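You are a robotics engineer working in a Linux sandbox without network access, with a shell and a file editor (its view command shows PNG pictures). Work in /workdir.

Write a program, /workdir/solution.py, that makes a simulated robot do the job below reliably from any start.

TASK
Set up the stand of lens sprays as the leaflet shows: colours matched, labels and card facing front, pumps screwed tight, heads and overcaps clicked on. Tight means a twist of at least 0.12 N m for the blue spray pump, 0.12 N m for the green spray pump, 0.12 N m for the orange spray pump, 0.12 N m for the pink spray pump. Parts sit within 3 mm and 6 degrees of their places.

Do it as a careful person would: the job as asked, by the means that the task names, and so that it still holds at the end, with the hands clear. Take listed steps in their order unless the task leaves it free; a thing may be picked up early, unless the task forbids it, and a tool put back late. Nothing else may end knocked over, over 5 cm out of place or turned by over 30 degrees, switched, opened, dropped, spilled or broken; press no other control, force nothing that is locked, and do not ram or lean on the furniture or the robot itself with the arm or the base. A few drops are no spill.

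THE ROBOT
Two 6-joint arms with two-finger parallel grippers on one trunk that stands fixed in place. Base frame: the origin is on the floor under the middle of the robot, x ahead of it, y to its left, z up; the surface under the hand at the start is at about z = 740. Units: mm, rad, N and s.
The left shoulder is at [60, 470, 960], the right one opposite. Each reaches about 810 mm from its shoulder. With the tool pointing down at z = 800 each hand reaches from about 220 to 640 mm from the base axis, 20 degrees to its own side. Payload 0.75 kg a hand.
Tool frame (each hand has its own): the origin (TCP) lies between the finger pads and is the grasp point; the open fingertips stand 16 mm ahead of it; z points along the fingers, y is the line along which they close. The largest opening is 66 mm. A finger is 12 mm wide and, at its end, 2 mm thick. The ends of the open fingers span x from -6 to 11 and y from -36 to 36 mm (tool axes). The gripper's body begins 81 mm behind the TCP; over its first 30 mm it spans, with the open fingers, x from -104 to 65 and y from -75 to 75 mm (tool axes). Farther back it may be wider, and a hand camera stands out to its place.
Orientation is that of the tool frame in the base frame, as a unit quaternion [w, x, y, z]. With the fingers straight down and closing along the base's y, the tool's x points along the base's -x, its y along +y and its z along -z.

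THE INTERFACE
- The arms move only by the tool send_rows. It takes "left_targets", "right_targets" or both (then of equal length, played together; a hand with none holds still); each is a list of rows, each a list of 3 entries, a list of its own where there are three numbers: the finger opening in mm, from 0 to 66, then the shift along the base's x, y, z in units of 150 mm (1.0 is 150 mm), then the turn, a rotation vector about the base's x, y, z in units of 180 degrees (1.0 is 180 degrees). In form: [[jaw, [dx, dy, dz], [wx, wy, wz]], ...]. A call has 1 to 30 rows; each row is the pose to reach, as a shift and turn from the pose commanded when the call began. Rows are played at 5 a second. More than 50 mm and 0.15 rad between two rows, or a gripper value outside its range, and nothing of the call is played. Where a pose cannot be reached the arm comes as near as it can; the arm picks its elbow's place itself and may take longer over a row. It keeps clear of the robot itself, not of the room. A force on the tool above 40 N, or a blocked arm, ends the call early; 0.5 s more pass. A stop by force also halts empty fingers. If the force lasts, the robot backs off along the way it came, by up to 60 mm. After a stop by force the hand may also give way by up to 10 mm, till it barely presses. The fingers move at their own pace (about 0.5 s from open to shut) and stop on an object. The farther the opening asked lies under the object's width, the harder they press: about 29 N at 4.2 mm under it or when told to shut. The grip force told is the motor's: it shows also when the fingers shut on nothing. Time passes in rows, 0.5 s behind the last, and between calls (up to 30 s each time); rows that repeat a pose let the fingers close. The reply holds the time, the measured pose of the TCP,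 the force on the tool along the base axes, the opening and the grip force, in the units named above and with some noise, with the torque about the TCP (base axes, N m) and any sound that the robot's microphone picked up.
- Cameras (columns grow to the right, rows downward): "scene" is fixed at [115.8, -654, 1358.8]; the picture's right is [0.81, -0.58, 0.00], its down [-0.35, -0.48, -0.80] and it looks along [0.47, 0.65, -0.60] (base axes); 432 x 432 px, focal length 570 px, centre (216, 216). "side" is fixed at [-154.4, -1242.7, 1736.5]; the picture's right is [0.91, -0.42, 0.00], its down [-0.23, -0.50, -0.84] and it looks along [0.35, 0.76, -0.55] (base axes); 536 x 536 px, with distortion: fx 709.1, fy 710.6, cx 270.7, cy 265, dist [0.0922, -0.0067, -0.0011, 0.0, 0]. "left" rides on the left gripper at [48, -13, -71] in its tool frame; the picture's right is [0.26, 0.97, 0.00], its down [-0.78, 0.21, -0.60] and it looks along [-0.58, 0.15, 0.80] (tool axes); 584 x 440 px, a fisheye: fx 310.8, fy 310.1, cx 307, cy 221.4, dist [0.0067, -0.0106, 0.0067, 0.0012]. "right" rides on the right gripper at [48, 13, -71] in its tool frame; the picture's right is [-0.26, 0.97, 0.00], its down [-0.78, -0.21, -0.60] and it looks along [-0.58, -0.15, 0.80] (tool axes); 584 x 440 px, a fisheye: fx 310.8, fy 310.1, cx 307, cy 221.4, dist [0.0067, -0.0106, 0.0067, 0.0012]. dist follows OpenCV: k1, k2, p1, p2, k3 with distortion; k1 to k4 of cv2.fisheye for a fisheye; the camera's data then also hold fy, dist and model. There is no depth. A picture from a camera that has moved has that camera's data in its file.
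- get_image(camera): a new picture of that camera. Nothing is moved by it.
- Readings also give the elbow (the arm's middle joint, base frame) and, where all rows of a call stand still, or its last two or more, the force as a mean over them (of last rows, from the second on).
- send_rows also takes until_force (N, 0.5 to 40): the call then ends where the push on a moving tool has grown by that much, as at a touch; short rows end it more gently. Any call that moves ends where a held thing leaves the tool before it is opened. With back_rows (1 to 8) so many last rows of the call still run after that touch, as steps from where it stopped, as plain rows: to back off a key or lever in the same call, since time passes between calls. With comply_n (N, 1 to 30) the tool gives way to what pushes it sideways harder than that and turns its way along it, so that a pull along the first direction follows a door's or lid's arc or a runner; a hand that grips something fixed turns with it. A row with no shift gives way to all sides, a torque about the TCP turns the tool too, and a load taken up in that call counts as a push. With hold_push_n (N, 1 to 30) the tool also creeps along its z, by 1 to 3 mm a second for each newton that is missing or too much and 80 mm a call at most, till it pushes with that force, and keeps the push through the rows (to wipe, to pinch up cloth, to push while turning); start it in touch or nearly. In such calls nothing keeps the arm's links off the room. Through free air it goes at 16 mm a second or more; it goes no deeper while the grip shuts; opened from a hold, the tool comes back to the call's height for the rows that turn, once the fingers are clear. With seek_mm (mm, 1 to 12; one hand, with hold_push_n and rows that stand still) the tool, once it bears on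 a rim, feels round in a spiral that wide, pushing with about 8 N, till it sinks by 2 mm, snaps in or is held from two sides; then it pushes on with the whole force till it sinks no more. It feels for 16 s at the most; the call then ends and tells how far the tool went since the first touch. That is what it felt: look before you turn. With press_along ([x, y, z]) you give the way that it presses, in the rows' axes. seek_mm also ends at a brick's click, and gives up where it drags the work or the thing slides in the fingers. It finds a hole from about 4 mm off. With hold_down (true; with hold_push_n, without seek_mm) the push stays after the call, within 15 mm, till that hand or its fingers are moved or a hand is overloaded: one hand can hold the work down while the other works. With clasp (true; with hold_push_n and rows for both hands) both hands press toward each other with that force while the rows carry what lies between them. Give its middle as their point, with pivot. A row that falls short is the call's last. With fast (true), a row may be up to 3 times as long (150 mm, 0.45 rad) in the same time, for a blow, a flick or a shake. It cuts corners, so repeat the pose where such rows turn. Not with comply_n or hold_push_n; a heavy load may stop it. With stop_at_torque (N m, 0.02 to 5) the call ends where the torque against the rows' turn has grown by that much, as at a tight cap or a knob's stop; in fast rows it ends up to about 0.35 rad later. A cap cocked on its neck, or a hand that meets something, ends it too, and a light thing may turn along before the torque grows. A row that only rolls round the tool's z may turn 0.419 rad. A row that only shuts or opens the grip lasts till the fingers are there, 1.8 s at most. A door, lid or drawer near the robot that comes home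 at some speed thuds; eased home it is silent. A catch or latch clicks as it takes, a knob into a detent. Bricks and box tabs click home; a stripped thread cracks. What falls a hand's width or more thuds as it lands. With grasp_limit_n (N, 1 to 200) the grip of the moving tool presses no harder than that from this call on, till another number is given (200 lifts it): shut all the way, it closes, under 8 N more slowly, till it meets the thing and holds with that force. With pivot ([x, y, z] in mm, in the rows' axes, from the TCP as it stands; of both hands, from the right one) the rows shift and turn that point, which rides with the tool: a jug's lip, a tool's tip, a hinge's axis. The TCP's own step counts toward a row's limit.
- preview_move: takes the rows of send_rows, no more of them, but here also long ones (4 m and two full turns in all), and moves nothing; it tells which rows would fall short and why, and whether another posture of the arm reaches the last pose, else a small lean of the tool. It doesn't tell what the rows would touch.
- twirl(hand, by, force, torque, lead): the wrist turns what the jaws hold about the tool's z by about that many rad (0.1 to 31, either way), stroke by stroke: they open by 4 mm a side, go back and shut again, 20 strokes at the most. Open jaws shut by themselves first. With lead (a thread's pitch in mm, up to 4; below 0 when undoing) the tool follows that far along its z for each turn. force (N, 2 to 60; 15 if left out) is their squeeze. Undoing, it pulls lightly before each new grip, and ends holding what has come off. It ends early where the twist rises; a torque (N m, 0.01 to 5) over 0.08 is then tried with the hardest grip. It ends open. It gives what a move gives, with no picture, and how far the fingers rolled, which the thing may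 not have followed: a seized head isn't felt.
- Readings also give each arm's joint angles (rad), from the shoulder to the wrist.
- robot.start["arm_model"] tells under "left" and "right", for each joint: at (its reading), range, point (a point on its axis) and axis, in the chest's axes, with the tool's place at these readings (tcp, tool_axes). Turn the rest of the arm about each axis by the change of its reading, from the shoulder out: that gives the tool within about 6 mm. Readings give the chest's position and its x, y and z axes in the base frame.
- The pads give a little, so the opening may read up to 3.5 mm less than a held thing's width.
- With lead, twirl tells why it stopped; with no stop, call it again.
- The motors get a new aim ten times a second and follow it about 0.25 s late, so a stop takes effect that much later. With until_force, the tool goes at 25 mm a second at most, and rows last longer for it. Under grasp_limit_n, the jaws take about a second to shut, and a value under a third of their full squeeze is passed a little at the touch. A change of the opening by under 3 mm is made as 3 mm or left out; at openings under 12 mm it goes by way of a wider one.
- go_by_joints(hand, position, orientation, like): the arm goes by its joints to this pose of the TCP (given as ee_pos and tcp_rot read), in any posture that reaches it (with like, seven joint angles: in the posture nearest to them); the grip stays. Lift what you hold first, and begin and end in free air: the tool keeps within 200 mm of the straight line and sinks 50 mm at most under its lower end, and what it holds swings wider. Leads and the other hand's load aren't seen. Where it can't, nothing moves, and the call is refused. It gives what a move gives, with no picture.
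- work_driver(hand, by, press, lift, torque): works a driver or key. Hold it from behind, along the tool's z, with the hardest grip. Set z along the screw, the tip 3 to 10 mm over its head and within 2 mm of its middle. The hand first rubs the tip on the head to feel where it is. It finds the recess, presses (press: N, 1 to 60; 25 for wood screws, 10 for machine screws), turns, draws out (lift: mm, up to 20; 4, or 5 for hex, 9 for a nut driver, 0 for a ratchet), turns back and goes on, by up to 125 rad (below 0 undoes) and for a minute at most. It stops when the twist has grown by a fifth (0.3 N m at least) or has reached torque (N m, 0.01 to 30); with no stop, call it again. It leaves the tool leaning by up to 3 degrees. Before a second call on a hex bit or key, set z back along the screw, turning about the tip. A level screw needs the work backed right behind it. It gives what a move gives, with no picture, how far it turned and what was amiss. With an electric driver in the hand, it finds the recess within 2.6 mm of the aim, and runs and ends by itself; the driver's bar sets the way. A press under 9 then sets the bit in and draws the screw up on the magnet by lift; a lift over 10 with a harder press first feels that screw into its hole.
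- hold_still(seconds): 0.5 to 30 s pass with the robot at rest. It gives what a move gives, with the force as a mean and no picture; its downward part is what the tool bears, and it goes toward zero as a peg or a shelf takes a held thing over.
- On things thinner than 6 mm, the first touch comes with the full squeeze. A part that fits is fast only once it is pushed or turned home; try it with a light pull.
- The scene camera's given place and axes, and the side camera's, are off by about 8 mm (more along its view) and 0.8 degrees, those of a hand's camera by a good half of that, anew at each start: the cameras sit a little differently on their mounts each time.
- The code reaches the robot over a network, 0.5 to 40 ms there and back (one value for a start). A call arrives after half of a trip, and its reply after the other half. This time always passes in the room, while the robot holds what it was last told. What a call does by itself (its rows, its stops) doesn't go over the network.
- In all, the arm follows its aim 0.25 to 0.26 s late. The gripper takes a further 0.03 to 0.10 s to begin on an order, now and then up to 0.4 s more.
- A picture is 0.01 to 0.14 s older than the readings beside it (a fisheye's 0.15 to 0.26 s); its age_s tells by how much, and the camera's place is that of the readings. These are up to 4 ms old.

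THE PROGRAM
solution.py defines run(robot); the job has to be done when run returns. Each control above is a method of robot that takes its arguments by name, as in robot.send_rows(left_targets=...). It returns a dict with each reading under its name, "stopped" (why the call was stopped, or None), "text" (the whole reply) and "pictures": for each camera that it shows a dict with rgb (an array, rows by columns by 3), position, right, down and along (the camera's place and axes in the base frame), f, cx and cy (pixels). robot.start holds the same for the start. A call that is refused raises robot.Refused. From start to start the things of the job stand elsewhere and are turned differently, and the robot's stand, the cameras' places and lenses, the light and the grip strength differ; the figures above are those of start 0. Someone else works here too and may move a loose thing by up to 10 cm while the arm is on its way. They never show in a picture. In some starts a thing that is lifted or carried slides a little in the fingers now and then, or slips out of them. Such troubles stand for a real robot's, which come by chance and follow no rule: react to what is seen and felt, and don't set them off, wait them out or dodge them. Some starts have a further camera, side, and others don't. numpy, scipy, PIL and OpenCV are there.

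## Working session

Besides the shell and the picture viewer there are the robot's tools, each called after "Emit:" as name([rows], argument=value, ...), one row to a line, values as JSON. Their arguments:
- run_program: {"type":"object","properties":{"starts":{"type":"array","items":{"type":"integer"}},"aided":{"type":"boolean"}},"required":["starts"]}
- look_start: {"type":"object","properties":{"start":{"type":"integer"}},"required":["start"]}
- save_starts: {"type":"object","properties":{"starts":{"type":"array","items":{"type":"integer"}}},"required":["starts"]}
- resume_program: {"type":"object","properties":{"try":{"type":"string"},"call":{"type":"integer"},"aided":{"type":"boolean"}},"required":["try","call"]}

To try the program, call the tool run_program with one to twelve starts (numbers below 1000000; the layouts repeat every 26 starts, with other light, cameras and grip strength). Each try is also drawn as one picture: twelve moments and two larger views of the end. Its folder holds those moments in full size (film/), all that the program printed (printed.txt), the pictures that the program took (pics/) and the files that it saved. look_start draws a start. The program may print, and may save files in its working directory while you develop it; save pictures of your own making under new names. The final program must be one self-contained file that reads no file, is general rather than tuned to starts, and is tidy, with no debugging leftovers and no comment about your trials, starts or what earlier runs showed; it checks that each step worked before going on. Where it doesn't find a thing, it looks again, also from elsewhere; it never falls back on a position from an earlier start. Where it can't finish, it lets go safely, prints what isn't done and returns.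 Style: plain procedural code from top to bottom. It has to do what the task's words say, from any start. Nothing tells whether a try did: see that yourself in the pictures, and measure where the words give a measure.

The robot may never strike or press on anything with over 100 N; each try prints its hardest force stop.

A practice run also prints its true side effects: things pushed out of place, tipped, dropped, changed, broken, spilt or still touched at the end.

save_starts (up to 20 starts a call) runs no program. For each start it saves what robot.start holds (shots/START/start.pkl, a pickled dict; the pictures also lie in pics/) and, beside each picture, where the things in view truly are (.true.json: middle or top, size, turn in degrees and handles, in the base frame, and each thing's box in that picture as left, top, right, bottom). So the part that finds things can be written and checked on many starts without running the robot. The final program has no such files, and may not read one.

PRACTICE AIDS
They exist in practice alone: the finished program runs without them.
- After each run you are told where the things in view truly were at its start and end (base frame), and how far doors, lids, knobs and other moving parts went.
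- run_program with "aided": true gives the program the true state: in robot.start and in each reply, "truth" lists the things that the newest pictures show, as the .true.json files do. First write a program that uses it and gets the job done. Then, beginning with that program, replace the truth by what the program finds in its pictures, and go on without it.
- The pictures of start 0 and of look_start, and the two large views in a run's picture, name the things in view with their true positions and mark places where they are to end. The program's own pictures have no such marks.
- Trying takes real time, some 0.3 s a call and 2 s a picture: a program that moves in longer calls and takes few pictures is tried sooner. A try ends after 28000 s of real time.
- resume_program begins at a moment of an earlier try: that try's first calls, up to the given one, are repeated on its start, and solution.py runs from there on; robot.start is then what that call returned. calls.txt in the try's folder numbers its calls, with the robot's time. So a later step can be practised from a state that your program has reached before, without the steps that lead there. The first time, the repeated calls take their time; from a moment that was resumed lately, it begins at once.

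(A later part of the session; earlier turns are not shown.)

Emit:
run_program(starts=[26,44,46,32,41,45,35,36,38,47,49,51], aided=true)

```text
start 26: the program ran to its end; ended at 3076 s after 2382 calls; force stops 0; side effects: none; picture: runs/024_start26/film.png
truly, at the start (base frame, mm): blue atomiser bottle middle [335.0, 100.0, 786.0], turned 75.0 degrees; green atomiser bottle middle [710.0, 152.0, 757.0], turned -60.0 degrees; orange atomiser bottle middle [447.0, 158.0, 786.0], turned -91.0 degrees; pink atomiser bottle middle [473.0, 212.0, 786.0], turned -32.0 degrees; header card middle [640.0, 180.0, 835.0], turned -90.0 degrees; blue spray pump middle [638.0, -115.0, 795.0], turned -90.0 degrees; blue spray head middle [493.0, -235.0, 756.0], turned -90.0 degrees; blue overcap middle [416.0, -180.0, 760.0], turned -122.0 degrees; green spray pump middle [638.0, -235.0, 795.0], turned -90.0 degrees; green spray head middle [553.0, -235.0, 756.0], turned -90.0 degrees; green overcap middle [373.0, -170.0, 762.0], turned -90.0 degrees; orange spray pump middle [638.0, -55.0, 795.0], turned -90.0 degrees; orange spray head middle [504.0, -177.0, 756.0], turned -59.0 degrees; orange overcap middle [433.0, -235.0, 762.0], turned -90.0 degrees; pink spray pump middle [638.0, -175.0, 795.0], turned -90.0 degrees; pink spray head middle [553.0, -170.0, 756.0], turned -90.0 degrees
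truly, at the end (base frame, mm): blue atomiser bottle middle [511.0, 107.0, 796.0], turned -90.0 degrees; green atomiser bottle middle [511.0, 47.0, 796.0], turned -89.0 degrees; orange atomiser bottle middle [511.0, -13.0, 796.0], turned -89.0 degrees; pink atomiser bottle middle [511.0, -73.0, 796.0], turned -91.0 degrees; header card middle [558.0, 17.0, 844.0], turned -90.0 degrees; blue spray pump middle [511.0, 107.0, 811.0], turned -30.0 degrees; blue spray head middle [511.0, 107.0, 851.0], turned -91.0 degrees; blue overcap middle [511.0, 107.0, 850.0], turned -172.0 degrees; green spray pump middle [511.0, 47.0, 811.0], turned -90.0 degrees; green spray head middle [511.0, 47.0, 851.0], turned -91.0 degrees; green overcap middle [511.0, 47.0, 850.0], turned -131.0 degrees; orange spray pump middle [511.0, -13.0, 811.0], turned -59.0 degrees; orange spray head middle [511.0, -13.0, 851.0], turned -85.0 degrees; orange overcap middle [511.0, -13.0, 850.0], turned 49.0 degrees; pink spray pump middle [511.0, -73.0, 811.0], turned -132.0 degrees; pink spray head middle [511.0, -73.0, 851.0], turned -90.0 degrees
pink pump: it does not sit on the neck
blue head: the fingers did not close on the blue head
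The stand is set up.

start 44: the program ran to its end; ended at 3071 s after 2351 calls; force stops 0; side effects: none; picture: runs/024_start44/film.png
truly, at the start (base frame, mm): blue atomiser bottle middle [434.0, -45.0, 786.0], turned 15.0 degrees; green atomiser bottle middle [719.0, 165.0, 757.0], turned 8.0 degrees; orange atomiser bottle middle [426.0, -129.0, 786.0], turned -88.0 degrees; pink atomiser bottle middle [355.0, 136.0, 786.0], turned -148.0 degrees; header card middle [640.0, 130.0, 835.0], turned -90.0 degrees; blue spray pump middle [638.0, -165.0, 795.0], turned -90.0 degrees; blue spray head middle [493.0, -285.0, 756.0], turned -90.0 degrees; blue overcap middle [444.0, -216.0, 760.0], turned 139.0 degrees; green spray pump middle [638.0, -285.0, 795.0], turned -90.0 degrees; green spray head middle [553.0, -285.0, 756.0], turned -90.0 degrees; green overcap middle [373.0, -220.0, 762.0], turned -90.0 degrees; orange spray pump middle [638.0, -105.0, 795.0], turned -90.0 degrees; orange spray head middle [493.0, -220.0, 756.0], turned -90.0 degrees; orange overcap middle [433.0, -285.0, 762.0], turned -90.0 degrees; pink spray pump middle [638.0, -225.0, 795.0], turned -90.0 degrees; pink spray head middle [573.0, -219.0, 756.0], turned -126.0 degrees
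truly, at the end (base frame, mm): blue atomiser bottle middle [519.0, 59.0, 796.0], turned -91.0 degrees; green atomiser bottle middle [516.0, -1.0, 796.0], turned -92.0 degrees; orange atomiser bottle middle [515.0, -60.0, 796.0], turned -91.0 degrees; pink atomiser bottle middle [513.0, -121.0, 796.0], turned -92.0 degrees; header card middle [559.0, -32.0, 844.0], turned -92.0 degrees; blue spray pump middle [519.0, 59.0, 811.0], turned -14.0 degrees; blue spray head middle [519.0, 59.0, 851.0], turned -94.0 degrees; blue overcap middle [519.0, 59.0, 850.0], turned -52.0 degrees; green spray pump middle [516.0, -1.0, 811.0], turned -46.0 degrees; green spray head middle [516.0, -1.0, 851.0], turned -90.0 degrees; green overcap middle [516.0, -1.0, 850.0], turned 160.0 degrees; orange spray pump middle [515.0, -60.0, 811.0], turned -46.0 degrees; orange spray head middle [515.0, -60.0, 851.0], turned -94.0 degrees; orange overcap middle [515.0, -60.0, 850.0], turned 17.0 degrees; pink spray pump middle [513.0, -121.0, 811.0], turned -18.0 degrees; pink spray head middle [513.0, -121.0, 851.0], turned -90.0 degrees
The stand is set up.

start 46: the program ran to its end; ended at 2994 s after 2329 calls; force stops 0; side effects: none; picture: runs/024_start46/film.png
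truly, at the start (base frame, mm): blue atomiser bottle middle [432.0, 167.0, 786.0], turned 65.0 degrees; green atomiser bottle middle [727.0, 229.0, 777.0], turned -177.0 degrees; orange atomiser bottle middle [416.0, 302.0, 786.0], turned -84.0 degrees; pink atomiser bottle middle [443.0, 358.0, 786.0], turned -29.0 degrees; header card middle [640.0, 230.0, 835.0], turned -90.0 degrees; blue spray pump middle [638.0, -65.0, 795.0], turned -90.0 degrees; blue spray head middle [493.0, -185.0, 756.0], turned -90.0 degrees; blue overcap middle [433.0, -120.0, 762.0], turned -90.0 degrees; green spray pump middle [638.0, -185.0, 795.0], turned -90.0 degrees; green spray head middle [553.0, -185.0, 756.0], turned -90.0 degrees; green overcap middle [373.0, -120.0, 762.0], turned -90.0 degrees; orange spray pump middle [638.0, -5.0, 795.0], turned -90.0 degrees; orange spray head middle [493.0, -120.0, 756.0], turned -90.0 degrees; orange overcap middle [423.0, -175.0, 760.0], turned 163.0 degrees; pink spray pump middle [638.0, -125.0, 795.0], turned -90.0 degrees; pink spray head middle [536.0, -100.0, 756.0], turned -158.0 degrees
truly, at the end (base frame, mm): blue atomiser bottle middle [511.0, 159.0, 796.0], turned -90.0 degrees; green atomiser bottle middle [511.0, 98.0, 796.0], turned -90.0 degrees; orange atomiser bottle middle [511.0, 39.0, 796.0], turned -89.0 degrees; pink atomiser bottle middle [510.0, -22.0, 796.0], turned -90.0 degrees; header card middle [558.0, 68.0, 844.0], turned -90.0 degrees; blue spray pump middle [511.0, 159.0, 811.0], turned -72.0 degrees; blue spray head middle [511.0, 159.0, 851.0], turned -93.0 degrees; blue overcap middle [511.0, 159.0, 850.0], turned -49.0 degrees; green spray pump middle [511.0, 98.0, 811.0], turned -29.0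 degrees; green spray head middle [511.0, 98.0, 851.0], turned -88.0 degrees; green overcap middle [511.0, 98.0, 850.0], turned -98.0 degrees; orange spray pump middle [511.0, 39.0, 811.0], turned -57.0 degrees; orange spray head middle [511.0, 39.0, 851.0], turned -86.0 degrees; orange overcap middle [511.0, 39.0, 850.0], turned -157.0 degrees; pink spray pump middle [510.0, -22.0, 811.0], turned -75.0 degrees; pink spray head middle [510.0, -22.0, 851.0], turned -88.0 degrees
blue head: the fingers did not close on the blue head
The stand is set up.

start 32: the program ran to its end; ended at 3150 s after 2462 calls; force stops 1, the hardest at 40 N; side effects: none; picture: runs/024_start32/film.png
truly, at the start (base frame, mm): blue atomiser bottle middle [420.0, -92.0, 786.0], turned -8.0 degrees; green atomiser bottle middle [473.0, -8.0, 786.0], turned -103.0 degrees; orange atomiser bottle middle [606.0, 230.0, 786.0], turned 61.0 degrees; pink atomiser bottle middle [511.0, 246.0, 786.0], turned -59.0 degrees; header card middle [690.0, 130.0, 835.0], turned -90.0 degrees; blue spray pump middle [688.0, -165.0, 795.0], turned -90.0 degrees; blue spray head middle [549.0, -298.0, 756.0], turned 155.0 degrees; blue overcap middle [481.0, -237.0, 760.0], turned -4.0 degrees; green spray pump middle [688.0, -285.0, 795.0], turned -90.0 degrees; green spray head middle [603.0, -285.0, 756.0], turned -90.0 degrees; green overcap middle [435.0, -232.0, 760.0], turned -156.0 degrees; orange spray pump middle [688.0, -105.0, 795.0], turned -90.0 degrees; orange spray head middle [543.0, -220.0, 756.0], turned -90.0 degrees; orange overcap middle [483.0, -285.0, 762.0], turned -90.0 degrees; pink spray pump middle [688.0, -225.0, 795.0], turned -90.0 degrees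; pink spray head middle [603.0, -220.0, 756.0], turned -90.0 degrees
truly, at the end (base frame, mm): blue atomiser bottle middle [560.0, 62.0, 796.0], turned -90.0 degrees; green atomiser bottle middle [559.0, 2.0, 796.0], turned -90.0 degrees; orange atomiser bottle middle [559.0, -58.0, 796.0], turned -91.0 degrees; pink atomiser bottle middle [558.0, -119.0, 796.0], turned -91.0 degrees; header card middle [696.0, 131.0, 835.0], turned -90.0 degrees; blue spray pump middle [560.0, 62.0, 811.0], turned -46.0 degrees; blue spray head middle [560.0, 62.0, 851.0], turned -92.0 degrees; blue overcap middle [560.0, 62.0, 850.0], turned -136.0 degrees; green spray pump middle [559.0, 2.0, 811.0], turned -45.0 degrees; green spray head middle [559.0, 2.0, 852.0], turned -85.0 degrees; green overcap middle [559.0, 2.0, 850.0], turned -110.0 degrees; orange spray pump middle [559.0, -58.0, 811.0], turned -47.0 degrees; orange spray head middle [559.0, -58.0, 851.0], turned -86.0 degrees; orange overcap middle [559.0, -58.0, 850.0], turned 40.0 degrees; pink spray pump middle [558.0, -119.0, 811.0], turned -92.0 degrees; pink spray head middle [558.0, -119.0, 851.0], turned -91.0 degrees
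blue head: the blue head is not where it was
card: the left arm was stopped: stopped in row 3 (left hand): the force on the tool passed its limit at 40 N (the readings are from after the stop); the commanded pose is now the measured one
card: the left arm was stopped: stopped in row 5 (left hand): the held thing left the tool; the commanded pose is now the measured one
card: the card is not where it was
card: the card is not where it was
Not done: card

start 41: the program ran to its end; ended at 3842 s after 2801 calls; force stops 1, the hardest at 40 N; side effects: sp header is still touched; picture: runs/024_start41/film.png
truly, at the start (base frame, mm): blue atomiser bottle middle [468.0, 144.0, 786.0], turned -173.0 degrees; green atomiser bottle middle [489.0, -92.0, 786.0], turned -110.0 degrees; orange atomiser bottle middle [387.0, -52.0, 786.0], turned -94.0 degrees; pink atomiser bottle middle [481.0, -20.0, 786.0], turned 65.0 degrees; header card middle [690.0, 80.0, 835.0], turned -90.0 degrees; blue spray pump middle [688.0, -215.0, 795.0], turned -90.0 degrees; blue spray head middle [542.0, -353.0, 756.0], turned 20.0 degrees; blue overcap middle [469.0, -270.0, 760.0], turned -161.0 degrees; green spray pump middle [688.0, -335.0, 795.0], turned -90.0 degrees; green spray head middle [587.0, -347.0, 756.0], turned 170.0 degrees; green overcap middle [407.0, -271.0, 760.0], turned -55.0 degrees; orange spray pump middle [688.0, -155.0, 795.0], turned -90.0 degrees; orange spray head middle [543.0, -270.0, 756.0], turned -90.0 degrees; orange overcap middle [483.0, -335.0, 762.0], turned -90.0 degrees; pink spray pump middle [688.0, -275.0, 795.0], turned -90.0 degrees; pink spray head middle [584.0, -263.0, 756.0], turned -4.0 degrees
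truly, at the end (base frame, mm): blue atomiser bottle middle [522.0, -2.0, 798.0], turned -79.0 degrees; green atomiser bottle middle [535.0, -59.0, 796.0], turned -80.0 degrees; orange atomiser bottle middle [545.0, -118.0, 796.0], turned -80.0 degrees; pink atomiser bottle middle [556.0, -177.0, 796.0], turned -80.0 degrees; header card middle [479.0, 43.0, 959.0], turned -58.0 degrees; blue spray pump middle [521.0, -3.0, 813.0], turned -35.0 degrees; blue spray head middle [519.0, -6.0, 853.0], turned -76.0 degrees; blue overcap middle [519.0, -6.0, 852.0], turned 142.0 degrees; green spray pump middle [535.0, -59.0, 811.0], turned 27.0 degrees; green spray head middle [535.0, -59.0, 851.0], turned -78.0 degrees; green overcap middle [535.0, -59.0, 850.0], turned -138.0 degrees; orange spray pump middle [545.0, -118.0, 811.0], turned -94.0 degrees; orange spray head middle [487.0, -122.0, 756.0], turned 46.0 degrees; orange overcap middle [553.0, -114.0, 852.0], turned 54.0 degrees; pink spray pump middle [556.0, -177.0, 811.0], turned -94.0 degrees; pink spray head middle [556.0, -177.0, 851.0], turned -80.0 degrees
orange head: the orange head cannot be brought to its place as it is held
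orange head: the orange head is not where it was
orange head: the orange head is not seen in its place
orange head: the orange head is not found
orange cap: it does not click on
orange cap: it does not click on
orange cap: the orange cap is not found
orange cap: the orange cap is not found
orange cap: the orange cap is not found
orange cap: the orange cap is not found
orange cap: the orange cap is not found
orange cap: the orange cap is not found
card: the left arm was stopped: stopped in row 2 (left hand): the force on the tool passed its limit at 40 N (the readings are from after the stop); the commanded pose is now the measured one
card: the card is not where it was
enough

start 45: the program ran to its end; ended at 3151 s after 2520 calls; force stops 0; side effects: none; picture: runs/024_start45/film.png
truly, at the start (base frame, mm): blue atomiser bottle middle [475.0, 158.0, 786.0], turned -158.0 degrees; green atomiser bottle middle [539.0, 194.0, 786.0], turned -101.0 degrees; orange atomiser bottle middle [400.0, 45.0, 786.0], turned -60.0 degrees; pink atomiser bottle middle [436.0, -44.0, 786.0], turned -57.0 degrees; header card middle [690.0, 130.0, 835.0], turned -90.0 degrees; blue spray pump middle [688.0, -165.0, 795.0], turned -90.0 degrees; blue spray head middle [543.0, -285.0, 756.0], turned -90.0 degrees; blue overcap middle [483.0, -220.0, 762.0], turned -90.0 degrees; green spray pump middle [688.0, -285.0, 795.0], turned -90.0 degrees; green spray head middle [603.0, -285.0, 756.0], turned -90.0 degrees; green overcap middle [423.0, -220.0, 762.0], turned -90.0 degrees; orange spray pump middle [688.0, -105.0, 795.0], turned -90.0 degrees; orange spray head middle [543.0, -220.0, 756.0], turned -90.0 degrees; orange overcap middle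 [483.0, -285.0, 762.0], turned -90.0 degrees; pink spray pump middle [688.0, -225.0, 795.0], turned -90.0 degrees; pink spray head middle [586.0, -216.0, 756.0], turned 56.0 degrees
truly, at the end (base frame, mm): blue atomiser bottle middle [561.0, 62.0, 796.0], turned -89.0 degrees; green atomiser bottle middle [562.0, 2.0, 796.0], turned -90.0 degrees; orange atomiser bottle middle [562.0, -57.0, 796.0], turned -90.0 degrees; pink atomiser bottle middle [563.0, -118.0, 796.0], turned -89.0 degrees; header card middle [609.0, -27.0, 844.0], turned -89.0 degrees; blue spray pump middle [561.0, 62.0, 811.0], turned -44.0 degrees; blue spray head middle [561.0, 62.0, 851.0], turned -91.0 degrees; blue overcap middle [561.0, 62.0, 850.0], turned -138.0 degrees; green spray pump middle [562.0, 2.0, 811.0], turned -61.0 degrees; green spray head middle [562.0, 2.0, 851.0], turned -88.0 degrees; green overcap middle [562.0, 2.0, 850.0], turned -137.0 degrees; orange spray pump middle [562.0, -57.0, 811.0], turned -55.0 degrees; orange overcap middle [562.0, -57.0, 850.0], turned -7.0 degrees; pink spray pump middle [563.0, -118.0, 811.0], turned -89.0 degrees; pink overcap middle [563.0, -118.0, 850.0], turned 32.0 degrees; display shelf middle [398.0, -495.0, 756.0], turned -90.0 degrees
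card: its corner does not find the groove
The stand is set up.

start 35: the program ran to its end; ended at 2746 s after 2123 calls; force stops 0; side effects: none; picture: runs/024_start35/film.png
truly, at the start (base frame, mm): blue atomiser bottle middle [306.0, 208.0, 786.0], turned 49.0 degrees; green atomiser bottle middle [391.0, 139.0, 786.0], turned -100.0 degrees; orange atomiser bottle middle [371.0, 7.0, 786.0], turned -70.0 degrees; pink atomiser bottle middle [316.0, 298.0, 786.0], turned 157.0 degrees; header card middle [590.0, 180.0, 835.0], turned -90.0 degrees; blue spray pump middle [588.0, -115.0, 795.0], turned -90.0 degrees; blue spray head middle [429.0, -244.0, 756.0], turned 168.0 degrees; blue overcap middle [383.0, -170.0, 762.0], turned -90.0 degrees; green spray pump middle [588.0, -235.0, 795.0], turned -90.0 degrees; green spray head middle [503.0, -235.0, 756.0], turned -90.0 degrees; green overcap middle [323.0, -189.0, 760.0], turned 2.0 degrees; orange spray pump middle [588.0, -55.0, 795.0], turned -90.0 degrees; orange spray head middle [443.0, -170.0, 756.0], turned -90.0 degrees; orange overcap middle [366.0, -246.0, 760.0], turned -120.0 degrees; pink spray pump middle [588.0, -175.0, 795.0], turned -90.0 degrees; pink spray head middle [503.0, -170.0, 756.0], turned -90.0 degrees
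truly, at the end (base frame, mm): blue atomiser bottle middle [463.0, 109.0, 796.0], turned -90.0 degrees; green atomiser bottle middle [463.0, 50.0, 796.0], turned -90.0 degrees; orange atomiser bottle middle [462.0, -10.0, 796.0], turned -91.0 degrees; pink atomiser bottle middle [461.0, -70.0, 796.0], turned -92.0 degrees; header card middle [505.0, 19.0, 844.0], turned -91.0 degrees; blue spray pump middle [463.0, 109.0, 811.0], turned -30.0 degrees; blue spray head middle [463.0, 109.0, 851.0], turned -86.0 degrees; blue overcap middle [463.0, 109.0, 850.0], turned 180.0 degrees; green spray pump middle [463.0, 50.0, 811.0], turned -15.0 degrees; green spray head middle [463.0, 50.0, 851.0], turned -88.0 degrees; green overcap middle [463.0, 50.0, 850.0], turned -130.0 degrees; orange spray pump middle [462.0, -10.0, 811.0], turned -59.0 degrees; orange spray head middle [462.0, -10.0, 851.0], turned -91.0 degrees; orange overcap middle [462.0, -10.0, 850.0], turned -155.0 degrees; pink spray pump middle [461.0, -70.0, 811.0], turned -75.0 degrees; pink spray head middle [461.0, -70.0, 851.0], turned -89.0 degrees
pink pump: the pink pump is not seen in its place
orange cap: the orange cap is not where it was
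card: it does not sit down in the groove
The stand is set up.

start 36: the program ran to its end; ended at 3409 s after 2352 calls; force stops 0; side effects: none; picture: runs/024_start36/film.png
truly, at the start (base frame, mm): blue atomiser bottle middle [285.0, 12.0, 786.0], turned 116.0 degrees; green atomiser bottle middle [340.0, 188.0, 786.0], turned -89.0 degrees; orange atomiser bottle middle [339.0, 261.0, 786.0], turned 135.0 degrees; pink atomiser bottle middle [332.0, -92.0, 786.0], turned 141.0 degrees; header card middle [590.0, 130.0, 835.0], turned -90.0 degrees; blue spray pump middle [588.0, -165.0, 795.0], turned -90.0 degrees; blue spray head middle [443.0, -285.0, 756.0], turned -90.0 degrees; blue overcap middle [383.0, -220.0, 762.0], turned -90.0 degrees; green spray pump middle [588.0, -285.0, 795.0], turned -90.0 degrees; green spray head middle [503.0, -285.0, 756.0], turned -90.0 degrees; green overcap middle [332.0, -205.0, 760.0], turned 128.0 degrees; orange spray pump middle [588.0, -105.0, 795.0], turned -90.0 degrees; orange spray head middle [443.0, -220.0, 756.0], turned -90.0 degrees; orange overcap middle [383.0, -285.0, 762.0], turned -90.0 degrees; pink spray pump middle [588.0, -225.0, 795.0], turned -90.0 degrees; pink spray head middle [503.0, -220.0, 756.0], turned -90.0 degrees
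truly, at the end (base frame, mm): blue atomiser bottle middle [471.0, 58.0, 796.0], turned -93.0 degrees; green atomiser bottle middle [469.0, -1.0, 796.0], turned -93.0 degrees; orange atomiser bottle middle [467.0, -61.0, 796.0], turned -93.0 degrees; pink atomiser bottle middle [464.0, -121.0, 796.0], turned -92.0 degrees; header card middle [515.0, -33.0, 844.0], turned -92.0 degrees; blue spray pump middle [471.0, 58.0, 811.0], turned -48.0 degrees; blue spray head middle [471.0, 58.0, 851.0], turned -91.0 degrees; blue overcap middle [471.0, 58.0, 850.0], turned 161.0 degrees; green spray pump middle [469.0, -1.0, 811.0], turned 27.0 degrees; green spray head middle [469.0, -1.0, 851.0], turned -91.0 degrees; green overcap middle [469.0, -1.0, 850.0], turned -172.0 degrees; orange spray pump middle [467.0, -61.0, 811.0], turned -30.0 degrees; orange spray head middle [467.0, -61.0, 851.0], turned -95.0 degrees; orange overcap middle [211.0, -1.0, 57.0], turned 25.0 degrees; pink spray pump middle [464.0, -121.0, 811.0], turned -81.0 degrees; pink spray head middle [464.0, -121.0, 851.0], turned -91.0 degrees
pink pump: it does not sit on the neck
orange cap: the orange cap is not seen in its place
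orange cap: the orange cap is not found
orange cap: the orange cap is not found
orange cap: the orange cap is not found
orange cap: the orange cap is not found
orange cap: the orange cap is not found
orange cap: the orange cap is not found
orange cap: the orange cap is not found
Not done: orange cap

start 38: the program ran to its end; ended at 2711 s after 2166 calls; force stops 0; side effects: none; picture: runs/024_start38/film.png
truly, at the start (base frame, mm): blue atomiser bottle middle [372.0, -72.0, 786.0], turned 179.0 degrees; green atomiser bottle middle [581.0, 177.0, 786.0], turned 175.0 degrees; orange atomiser bottle middle [397.0, -151.0, 786.0], turned 174.0 degrees; pink atomiser bottle middle [357.0, 36.0, 786.0], turned 4.0 degrees; header card middle [640.0, 80.0, 835.0], turned -90.0 degrees; blue spray pump middle [638.0, -215.0, 795.0], turned -90.0 degrees; blue spray head middle [493.0, -335.0, 756.0], turned -90.0 degrees; blue overcap middle [433.0, -270.0, 762.0], turned -90.0 degrees; green spray pump middle [638.0, -335.0, 795.0], turned -90.0 degrees; green spray head middle [553.0, -335.0, 756.0], turned -90.0 degrees; green overcap middle [373.0, -270.0, 762.0], turned -90.0 degrees; orange spray pump middle [638.0, -155.0, 795.0], turned -90.0 degrees; orange spray head middle [487.0, -256.0, 756.0], turned -102.0 degrees; orange overcap middle [433.0, -335.0, 762.0], turned -90.0 degrees; pink spray pump middle [638.0, -275.0, 795.0], turned -90.0 degrees; pink spray head middle [553.0, -270.0, 756.0], turned -90.0 degrees
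truly, at the end (base frame, mm): blue atomiser bottle middle [514.0, 14.0, 796.0], turned -89.0 degrees; green atomiser bottle middle [516.0, -47.0, 796.0], turned -89.0 degrees; orange atomiser bottle middle [517.0, -107.0, 796.0], turned -89.0 degrees; pink atomiser bottle middle [519.0, -166.0, 796.0], turned -89.0 degrees; header card middle [561.0, -75.0, 844.0], turned -89.0 degrees; blue spray pump middle [514.0, 14.0, 811.0], turned -75.0 degrees; blue spray head middle [514.0, 14.0, 851.0], turned -88.0 degrees; blue overcap middle [514.0, 14.0, 850.0], turned 160.0 degrees; green spray pump middle [516.0, -47.0, 811.0], turned -61.0 degrees; green spray head middle [516.0, -47.0, 851.0], turned -88.0 degrees; green overcap middle [516.0, -47.0, 850.0], turned 23.0 degrees; orange spray pump middle [517.0, -107.0, 811.0], turned -59.0 degrees; orange spray head middle [517.0, -107.0, 851.0], turned -91.0 degrees; orange overcap middle [517.0, -107.0, 850.0], turned 1.0 degrees; pink spray pump middle [519.0, -166.0, 811.0], turned -75.0 degrees; pink spray head middle [519.0, -166.0, 851.0], turned -92.0 degrees
green cap: the green cap is not where it was
card: it does not sit down in the groove
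The stand is set up.

start 47: the program ran to its end; ended at 3046 s after 2429 calls; force stops 0; side effects: none; picture: runs/024_start47/film.png
truly, at the start (base frame, mm): blue atomiser bottle middle [537.0, 211.0, 786.0], turned 56.0 degrees; green atomiser bottle middle [668.0, 86.0, 777.0], turned 44.0 degrees; orange atomiser bottle middle [373.0, -81.0, 786.0], turned -49.0 degrees; pink atomiser bottle middle [334.0, 78.0, 786.0], turned -135.0 degrees; header card middle [590.0, 80.0, 835.0], turned -90.0 degrees; blue spray pump middle [588.0, -215.0, 795.0], turned -90.0 degrees; blue spray head middle [443.0, -335.0, 756.0], turned -90.0 degrees; blue overcap middle [383.0, -270.0, 762.0], turned -90.0 degrees; green spray pump middle [588.0, -335.0, 795.0], turned -90.0 degrees; green spray head middle [503.0, -335.0, 756.0], turned -90.0 degrees; green overcap middle [323.0, -270.0, 762.0], turned -90.0 degrees; orange spray pump middle [588.0, -155.0, 795.0], turned -90.0 degrees; orange spray head middle [454.0, -267.0, 756.0], turned -121.0 degrees; orange overcap middle [383.0, -335.0, 762.0], turned -90.0 degrees; pink spray pump middle [588.0, -275.0, 795.0], turned -90.0 degrees; pink spray head middle [503.0, -270.0, 756.0], turned -90.0 degrees
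truly, at the end (base frame, mm): blue atomiser bottle middle [460.0, 13.0, 796.0], turned -89.0 degrees; green atomiser bottle middle [461.0, -47.0, 796.0], turned -89.0 degrees; orange atomiser bottle middle [461.0, -108.0, 796.0], turned -90.0 degrees; pink atomiser bottle middle [462.0, -168.0, 796.0], turned -89.0 degrees; header card middle [504.0, -77.0, 844.0], turned -89.0 degrees; blue spray pump middle [460.0, 13.0, 811.0], turned -13.0 degrees; blue spray head middle [460.0, 13.0, 851.0], turned -89.0 degrees; blue overcap middle [460.0, 13.0, 850.0], turned 45.0 degrees; green spray pump middle [461.0, -47.0, 811.0], turned -59.0 degrees; green spray head middle [461.0, -47.0, 851.0], turned -91.0 degrees; green overcap middle [461.0, -47.0, 850.0], turned -77.0 degrees; orange spray pump middle [461.0, -108.0, 811.0], turned -90.0 degrees; orange spray head middle [461.0, -108.0, 851.0], turned -89.0 degrees; orange overcap middle [461.0, -108.0, 850.0], turned -30.0 degrees; pink spray pump middle [462.0, -168.0, 811.0], turned -74.0 degrees; pink spray head middle [462.0, -168.0, 851.0], turned -93.0 degrees
blue head: the fingers did not close on the blue head
The stand is set up.

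start 49: the program ran to its end; ended at 2910 s after 2232 calls; force stops 0; side effects: none; picture: runs/024_start49/film.png
truly, at the start (base frame, mm): blue atomiser bottle middle [432.0, 218.0, 786.0], turned 65.0 degrees; green atomiser bottle middle [313.0, -24.0, 786.0], turned 120.0 degrees; orange atomiser bottle middle [280.0, -91.0, 786.0], turned -60.0 degrees; pink atomiser bottle middle [670.0, 170.0, 777.0], turned 49.0 degrees; header card middle [590.0, 130.0, 835.0], turned -90.0 degrees; blue spray pump middle [588.0, -165.0, 795.0], turned -90.0 degrees; blue spray head middle [443.0, -285.0, 756.0], turned -90.0 degrees; blue overcap middle [383.0, -220.0, 762.0], turned -90.0 degrees; green spray pump middle [588.0, -285.0, 795.0], turned -90.0 degrees; green spray head middle [494.0, -300.0, 756.0], turned 124.0 degrees; green overcap middle [341.0, -224.0, 760.0], turned -6.0 degrees; orange spray pump middle [588.0, -105.0, 795.0], turned -90.0 degrees; orange spray head middle [443.0, -220.0, 756.0], turned -90.0 degrees; orange overcap middle [400.0, -304.0, 760.0], turned -26.0 degrees; pink spray pump middle [588.0, -225.0, 795.0], turned -90.0 degrees; pink spray head middle [503.0, -220.0, 756.0], turned -90.0 degrees
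truly, at the end (base frame, mm): blue atomiser bottle middle [464.0, 61.0, 796.0], turned -89.0 degrees; green atomiser bottle middle [464.0, 1.0, 796.0], turned -90.0 degrees; orange atomiser bottle middle [463.0, -60.0, 796.0], turned -90.0 degrees; pink atomiser bottle middle [464.0, -119.0, 796.0], turned -90.0 degrees; header card middle [507.0, -30.0, 844.0], turned -90.0 degrees; blue spray pump middle [464.0, 61.0, 811.0], turned -45.0 degrees; blue spray head middle [464.0, 61.0, 851.0], turned -88.0 degrees; blue overcap middle [464.0, 61.0, 850.0], turned 164.0 degrees; green spray pump middle [464.0, 1.0, 811.0], turned 17.0 degrees; green spray head middle [464.0, 1.0, 851.0], turned -88.0 degrees; green overcap middle [464.0, 1.0, 850.0], turned -170.0 degrees; orange spray pump middle [463.0, -60.0, 811.0], turned -74.0 degrees; orange spray head middle [463.0, -60.0, 851.0], turned -93.0 degrees; orange overcap middle [463.0, -60.0, 850.0], turned 70.0 degrees; pink spray pump middle [464.0, -119.0, 811.0], turned -92.0 degrees; pink overcap middle [464.0, -119.0, 850.0], turned -77.0 degrees
The stand is set up.

start 51: the program ran to its end; ended at 3060 s after 2531 calls; force stops 0; side effects: sp header is still touched; picture: runs/024_start51/film.png
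truly, at the start (base frame, mm): blue atomiser bottle middle [448.0, 90.0, 786.0], turned 87.0 degrees; green atomiser bottle middle [594.0, 126.0, 786.0], turned -48.0 degrees; orange atomiser bottle middle [332.0, 61.0, 786.0], turned -154.0 degrees; pink atomiser bottle middle [437.0, 203.0, 786.0], turned -79.0 degrees; header card middle [640.0, 80.0, 835.0], turned -90.0 degrees; blue spray pump middle [638.0, -215.0, 795.0], turned -90.0 degrees; blue spray head middle [493.0, -335.0, 756.0], turned -90.0 degrees; blue overcap middle [433.0, -270.0, 762.0], turned -90.0 degrees; green spray pump middle [638.0, -335.0, 795.0], turned -90.0 degrees; green spray head middle [553.0, -335.0, 756.0], turned -90.0 degrees; green overcap middle [373.0, -270.0, 762.0], turned -90.0 degrees; orange spray pump middle [638.0, -155.0, 795.0], turned -90.0 degrees; orange spray head middle [473.0, -285.0, 756.0], turned -78.0 degrees; orange overcap middle [429.0, -326.0, 760.0], turned -65.0 degrees; pink spray pump middle [638.0, -275.0, 795.0], turned -90.0 degrees; pink spray head middle [553.0, -270.0, 756.0], turned -90.0 degrees
truly, at the end (base frame, mm): blue atomiser bottle middle [467.0, 119.0, 796.0], turned -92.0 degrees; green atomiser bottle middle [465.0, 61.0, 796.0], turned -92.0 degrees; orange atomiser bottle middle [462.0, 1.0, 796.0], turned -92.0 degrees; pink atomiser bottle middle [386.0, -170.0, 766.0], turned 174.0 degrees; header card middle [419.0, 20.0, 978.0], turned -95.0 degrees; blue spray pump middle [467.0, 119.0, 811.0], turned -78.0 degrees; blue spray head middle [467.0, 119.0, 851.0], turned -91.0 degrees; blue overcap middle [467.0, 119.0, 850.0], turned 64.0 degrees; green spray pump middle [465.0, 61.0, 811.0], turned -64.0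 degrees; green spray head middle [465.0, 61.0, 851.0], turned -89.0 degrees; green overcap middle [465.0, 61.0, 850.0], turned 19.0 degrees; orange spray pump middle [462.0, 1.0, 811.0], turned -108.0 degrees; orange spray head middle [462.0, 1.0, 851.0], turned -98.0 degrees; orange overcap middle [462.0, 1.0, 850.0], turned 169.0 degrees; pink spray pump middle [639.0, -275.0, 795.0], turned -90.0 degrees; pink spray head middle [554.0, -270.0, 756.0], turned -90.0 degrees
green bottle: the green bottle cannot be brought to its place as it is held
green bottle: the green bottle cannot be brought to its place as it is held
pink bottle: the pink bottle does not go into its place
pink bottle: the pink bottle is not seen in its place
pink bottle: the fingers did not close on the pink bottle
pink bottle: the pink bottle is not found
pink bottle: the pink bottle is not where it was
pink bottle: the pink bottle is not where it was
pink bottle: the pink bottle is not found
pink bottle: the pink bottle is not where it was
green cap: the green pump is not where it was
card: it is not seen in the hand
card: the card is not where it was
card: the card is not where it was
enough
```

```bash
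cd /workdir && cp -r src src_024 && cat dev/lib.py dev/lg.sh dev/trace.py dev/pics.py dev/ov.py; for s in 26 44 46 32 41 45 35 36 38 47 49 51; do echo "== $s"; grep -B1 -A1 '>>>>' runs/024_start$s/log.txt | grep -E 'TROUBLE' | head -4 | tr '\n' ';'; echo; done
```

```text
import pickle,time,sys,glob
exec(''.join(open(f).read() for f in sorted(glob.glob('/workdir/src/[a-y]_*.py'))))
np.set_printoptions(precision=2,suppress=True,linewidth=170)
def grid(ims,cols,out='/tmp/m.png'):
    h=max(i.shape[0] for i in ims);w=max(i.shape[1] for i in ims)
    W=np.zeros((h*((len(ims)+cols-1)//cols),w*cols,3),np.uint8)
    for k,i in enumerate(ims): W[h*(k//cols):h*(k//cols)+i.shape[0],w*(k%cols):w*(k%cols)+i.shape[1]]=i
    cv2.imwrite(out,W[...,::-1])
def crop(v,centre,half,size=300,pts=(),gamma=1.0,text=None):
    s=size/(2*half); c=np.asarray(centre,float)
    M=np.array([[-s,0,size/2+s*c[0]],[0,-s,size/2+s*c[1]]])
    im=cv2.warpAffine(v['rgb'],M,(size,size),flags=cv2.INTER_CUBIC)
    if gamma!=1: im=((im/255.)**gamma*255).astype(np.uint8)
    for P,col in pts:
        for p in np.reshape(P,(-1,2)): cv2.circle(im,tuple(np.round((M@[*p,1])*8).astype(int)),8,col,-1,shift=3)
    if text: cv2.putText(im,str(text),(2,12),0,0.45,(255,255,0))
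    return im
class Lazy(dict):
    def __missing__(s,k):
        if k!='rgb': raise KeyError(k)
        s[k]=cv2.imdecode(s['jpg'],1); return s[k]
def load(run):
    V,S,truth=pickle.load(open(f'/workdir/runs/{run}/views.pkl','rb'))
    STATE.update(S); STATE['things']={}
    if V is None:
        V=sum([pickle.load(open(f,'rb')) for f in sorted(glob.glob(f'/workdir/runs/{run}/v0*.pkl'))],[])
        V=[Lazy(v) for v in V]
        for v in V: v.pop('rgb')
    for v in V:
        if 'hands' not in v: v['hands']={v['hand']:(v['tool'],v['jaw'])}
    if run[:3]>='023':
        for v in V[:22]: place_view(v,STATE['offset'][v['hand']],STATE['mount'][v['hand']])
    return V,truth
exec(open('/workdir/dev/common.py').read())
def show(v,thing,half=None,size=300,gamma=1.0,text=None,edges=True):
    fr=place_of(thing,v); pts=[]; parts=SHAPES[thing['kind']]
    for p in parts:
        P,px,n=outline(v,thing,p,fr)
        if len(P): pts.append((px,(255,255,255)))
    allp=project(v,apply(fr,np.vstack([p['corners'] for p in parts if p['paint']])))
    c=(allp.min(0)+allp.max(0))/2
    return crop(v,c,half or np.ptp(allp,axis=0).max()*.7+4,size,pts if edges else (),gamma,text)
def plane_view(v,origin,ex,ey,half,res,step,gamma=.8):
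    hx,hy=half
    U,W=np.meshgrid(np.arange(-hx,hx,res),np.arange(-hy,hy,res))
    P=origin+U[...,None]*np.asarray(ex,float)-W[...,None]*np.asarray(ey,float)
    im=cv2.remap(v['rgb'],project(v,P).astype(np.float32),None,cv2.INTER_CUBIC); im=((im/255.)**gamma*255).astype(np.uint8); o=im.copy()
    for g in np.arange(-(hx//step)*step,hx,step): x=int(round((g+hx)/res)); cv2.line(o,(x,0),(x,9999),(255,255,255) if g else (255,0,0),1)
    for g in np.arange(-(hy//step)*step,hy,step): x=int(round((g+hy)/res)); cv2.line(o,(0,x),(9999,x),(255,255,255) if g else (255,0,0),1)
    return cv2.addWeighted(im,.65,o,.35,0)
def side_view(v,origin,half,res,step,gamma=.8):
    d=unit((origin-v['eye'][:3,3])*(1,1,0)); return plane_view(v,origin,np.cross(d,UP),UP,half,res,step,gamma)
def overlay(v,keys,scale=1.0,gamma=.8):
    STATE['things']=v['things']; im=cv2.resize(v['rgb'],None,fx=scale,fy=scale,interpolation=cv2.INTER_CUBIC if scale>1 else cv2.INTER_AREA); im=((im/255.)**gamma*255).astype(np.uint8)
    for k,t in v['things'].items():
        if k in keys or k[0] in keys:
            for p in SHAPES[t['kind']]:
                for px in outline(v,t,p,place_of(t,v))[1]: cv2.circle(im,tuple(np.round((px+.5)*scale*8-4).astype(int)),6,(255,0,0),-1,shift=3)
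    return np.ascontiguousarray(im[::-1,::-1])
def at_mark(run,name):
    n,s=pickle.load(open(f'/workdir/runs/{run}/marks.pkl','rb'))[name]; STATE.update(s); return STATE['things']
def note(*a): print(*a)
def mark(*a): pass
def at_call(run,n,things):
    import ast
    T=pickle.load(open(f'/workdir/runs/{run}/texts.pkl','rb')); r={}
    for name,t in T[:n]:
        for l in t.split('\n'):
            k,_,v=l.partition(': ')
            if k.startswith(('left_','right_')):
                try: r[k]=ast.literal_eval(v)
                except Exception: pass
    STATE['reading']=r; STATE['things']=things
#!/bin/bash
# lg.sh RUN fromview toview [grep -v pattern]
awk -v a=$2 -v b=$3 '{ if ($1+0>0) n=$1+0; if (n>=a && n<=b) print }' /workdir/runs/$1/log.txt | grep -v "${4:-rest fit stand\|  lift }" | cut -c1-${W:-190}
import pickle,sys
run,name=sys.argv[1:3]; a,b=(int(x) for x in sys.argv[3:5]) if len(sys.argv)>3 else (0,9999)
import glob; V=sum([pickle.load(open(f,'rb')) for f in sorted(glob.glob(f'/workdir/runs/{run}/v0*.pkl'))],[]); last={}
for i,v in list(enumerate(V))[a:b]:
    out=[]
    for t in v['truth'] or []:
        if any(all(w in t['name'] for w in n.split()) for n in name.split(',')):
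            s=(*[int(c) for c in t['centre']],int(t['yaw']),t['tilt'])
            if last.get(t['name'])!=s: out.append('%s %s'%(t['name'].split()[0][0]+t['name'].split()[-1][:3],' '.join(map(str,s))))
            last[t['name']]=s
    if out: print(i+1,' | '.join(out))
# pics.py kind colour half  RUN:i,j,k RUN:...   [-e]
exec(open('/workdir/dev/lib.py').read())
a=[x for x in sys.argv[1:] if not x.startswith('-')]; ims=[]
for spec in a:
    run,kind,col,half,lst=spec.split(':'); V,_=load(run)
    for i in map(int,lst.split(',')):
        v=V[i-1]; STATE['things']=v['things']; t=v['things'][kind,col or None]
        c=apply(place_of(t,v),SHAPES[kind][0]['middle']); s=v['focal'][0]/norm(c-v['eye'][:3,3]); pts=[]
        if '-e' in sys.argv:
            for o in v['things'].values():
                if o['colour']==(col or None):
                    for p in SHAPES[o['kind']]: pts.append((outline(v,o,p,place_of(o,v))[1],(255,255,255) if o is t else (0,255,255)))
        ims.append(crop(v,project(v,c),float(half)*s,300,pts,.75,f'{run.split("t")[-1]} {i}'))
grid(ims,4)
# ov.py RUN:i,j,k ... keys
exec(open('/workdir/dev/lib.py').read())
ims=[]; keys=sys.argv[-1].split(',')
for spec in sys.argv[1:-1]:
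    run,lst=spec.split(':'); V,_=load(run)
    for i in map(int,lst.split(',')):
        im=overlay(V[i-1],keys); cv2.putText(im,f'{run.split("t")[-1]} {i} {V[i-1]["hand"]}',(2,14),0,.5,(255,255,0)); ims.append(im)
grid(ims,2 if len(ims)<5 else 3)
== 26
 254 TROUBLE fit_pump 1416; 281 TROUBLE click_on 1628;
== 44

== 46
 282 TROUBLE click_on 1620;
== 32
 279 TROUBLE click_on 1729; 439 TROUBLE card_to_slot 2426; 440 TROUBLE card_to_slot 2431; 444 TROUBLE card_to_slot 2446;
== 41
 313 TROUBLE click_on 1893; 328 TROUBLE click_on 1947; 335 TROUBLE click_on 1972; 345 TROUBLE click_on 1994;
== 45
 478 TROUBLE card_to_slot 2449;
== 35
 202 TROUBLE fit_pump 1165; 337 TROUBLE click_on 1822; 397 TROUBLE card_to_slot 2055;
== 36
 216 TROUBLE fit_pump 1236; 362 TROUBLE click_on 1968; 372 TROUBLE click_on 1995; 383 TROUBLE click_on 2026;
== 38
 310 TROUBLE click_on 1735; 414 TROUBLE card_to_slot 2105;
== 47
 286 TROUBLE click_on 1602;
== 49

== 51
  72 TROUBLE stand_bottle 282;  74 TROUBLE stand_bottle 287; 171 TROUBLE stand_bottle 851; 200 TROUBLE stand_bottle 978;
```

```bash
cd /workdir && grep -n -E 'MARK|PLAN|>>>>|RESULT|SAID' runs/024_start51/log.txt | head -50 | cut -c1-220
```

```text
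5:  27 MARK bottle_blue 63
6:  27 PLAN blue bottle ([('left', (50.0), [([-3.0, 60.0], '', 0.0), ([-90.0, 60.0], '', 0.0)]), ('left', (50.0), [([-0.0, 50.0], '', 0.2), ([-90.0, 50.0], '', 0.6)])], 0)
24:  33 PLAN blue bottle ([('left', (50.0), [([-0.0, 50.0], '', 0.2), ([-90.0, 50.0], '', 0.6)])], 0)
61:  48 RESULT blue bottle [0.08 1.45 0.72] 0.43 [0.67 0.56]
62:  48 MARK bottle_green 169
63:  48 PLAN green bottle ([('left', (70.5), [([-4.0, 55.0], '', 3.4), ([-45.0, 55.0], '', 3.5)])], 0)
143:>>>> green bottle: the green bottle cannot be brought to its place as it is held
148:>>>> green bottle: the green bottle cannot be brought to its place as it is held
163:  79 PLAN green bottle ([('left', (50.0), [([-1.0, 60.0], '', 0.0), ([-90.0, 60.0], '', 0.0)])], 0)
183:  87 PLAN green bottle ([('right', (50.0), [([-1.0, 55.0], '', 0.0), ([89.0, 55.0], '', 0.0)])], 0)
227: 104 RESULT green bottle [ 0.02 -1.05  0.88] 0.02 [0.67 0.57]
228: 104 MARK bottle_orange 419
229: 104 PLAN orange bottle ([('right', (50.0), [([26.0, 60.0], '', 0.0), ([89.0, 60.0], '', 0.0)])], 0)
278: 123 RESULT orange bottle [ 0.03 -0.79  0.87] -0.41 [0.7 0.6]
279: 123 MARK bottle_pink 497
280: 123 PLAN pink bottle ([('left', (50.0), [([100.0, 60.0], '', 0.0), ([-0.0, 60.0], '', 0.0)]), ('right', (50.0), [([-0.0, 60.0], '', 0.0), ([89.0, 60.0], '', 0.0)])], 0)
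298: 129 PLAN pink bottle ([('right', (50.0), [([-2.0, 60.0], '', 0.0), ([89.0, 60.0], '', 0.0)])], 0)
476:>>>> pink bottle: the pink bottle does not go into its place
568:>>>> pink bottle: the pink bottle is not seen in its place
575: 203 PLAN pink bottle ([('right', (50.0), [([84.0, 60.0], '', 0.0), ([88.0, 60.0], '', 0.0)])], 0)
584:>>>> pink bottle: the fingers did not close on the pink bottle
593:>>>> pink bottle: the pink bottle is not found
596: 220 MARK bottle_pink 1032
601: 222 PLAN pink bottle ([('right', (50.0), [([87.0, 60.0], '', 0.0), ([88.0, 60.0], '', 0.0)])], 0)
604:>>>> pink bottle: the pink bottle is not where it was
611: 226 PLAN pink bottle ([('right', (50.0), [([79.0, 60.0], '', 0.0), ([88.0, 60.0], '', 0.0)])], 0)
614:>>>> pink bottle: the pink bottle is not where it was
623:>>>> pink bottle: the pink bottle is not found
630: 244 PLAN pink bottle ([('right', (50.0), [([68.0, 60.0], '', 0.0), ([88.0, 60.0], '', 0.0)])], 0)
633:>>>> pink bottle: the pink bottle is not where it was
636: 246 MARK pump_blue 1092
637: 246 PLAN blue pump ([('right', (9.5), [([-0.0, 30.0], '', 11.0), ([13.0, 30.0], '', 3.3)])], 0)
708: 264 RESULT blue pump [-0.25 -0.04  0.17] 1.94 [0.66 0.55]
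709: 264 MARK screw_blue 1193
783: 283 RESULT blue pump [ 0.02  0.39 -0.26] 1.48 [0.5  0.42]
784: 283 MARK pump_green 1377
785: 283 PLAN green pump ([('right', (9.5), [([-15.0, 75.0], '', 2.4), ([14.0, 75.0], '', 1.8)])], 0)
857: 301 RESULT green pump [-0.13 -0.05 -1.12] 0.03 [0.36 0.3 ]
858: 301 MARK screw_green 1475
920: 317 RESULT green pump [ 0.02 -0.28  0.34] -0.96 [0.51 0.43]
921: 317 MARK pump_orange 1620
922: 317 PLAN orange pump ([('right', (9.5), [([15.0, 55.0], '', 1.8), ([-2.0, 55.0], '', 1.1)])], 0)
992: 335 RESULT orange pump [ 0.48  0.27 -0.27] 1.01 [0.41 0.35]
993: 335 MARK screw_orange 1727
1055: 351 RESULT orange pump [ 0.04 -0.34  0.58] -2.12 [0.42 0.36]
1056: 351 MARK head_blue 1895
1057: 351 PLAN blue head ([('right', (10.0), [([45.0, 65.0], '', 2.0), ([43.0, 65.0], '', 0.6)])], 0)
1068: 355 MARK held_blue_head 1910
1104: 363   SAID heard: snap
1114: 365 RESULT blue head [-0.48 -0.6   0.89] -0.46 [0.57 0.47]
```

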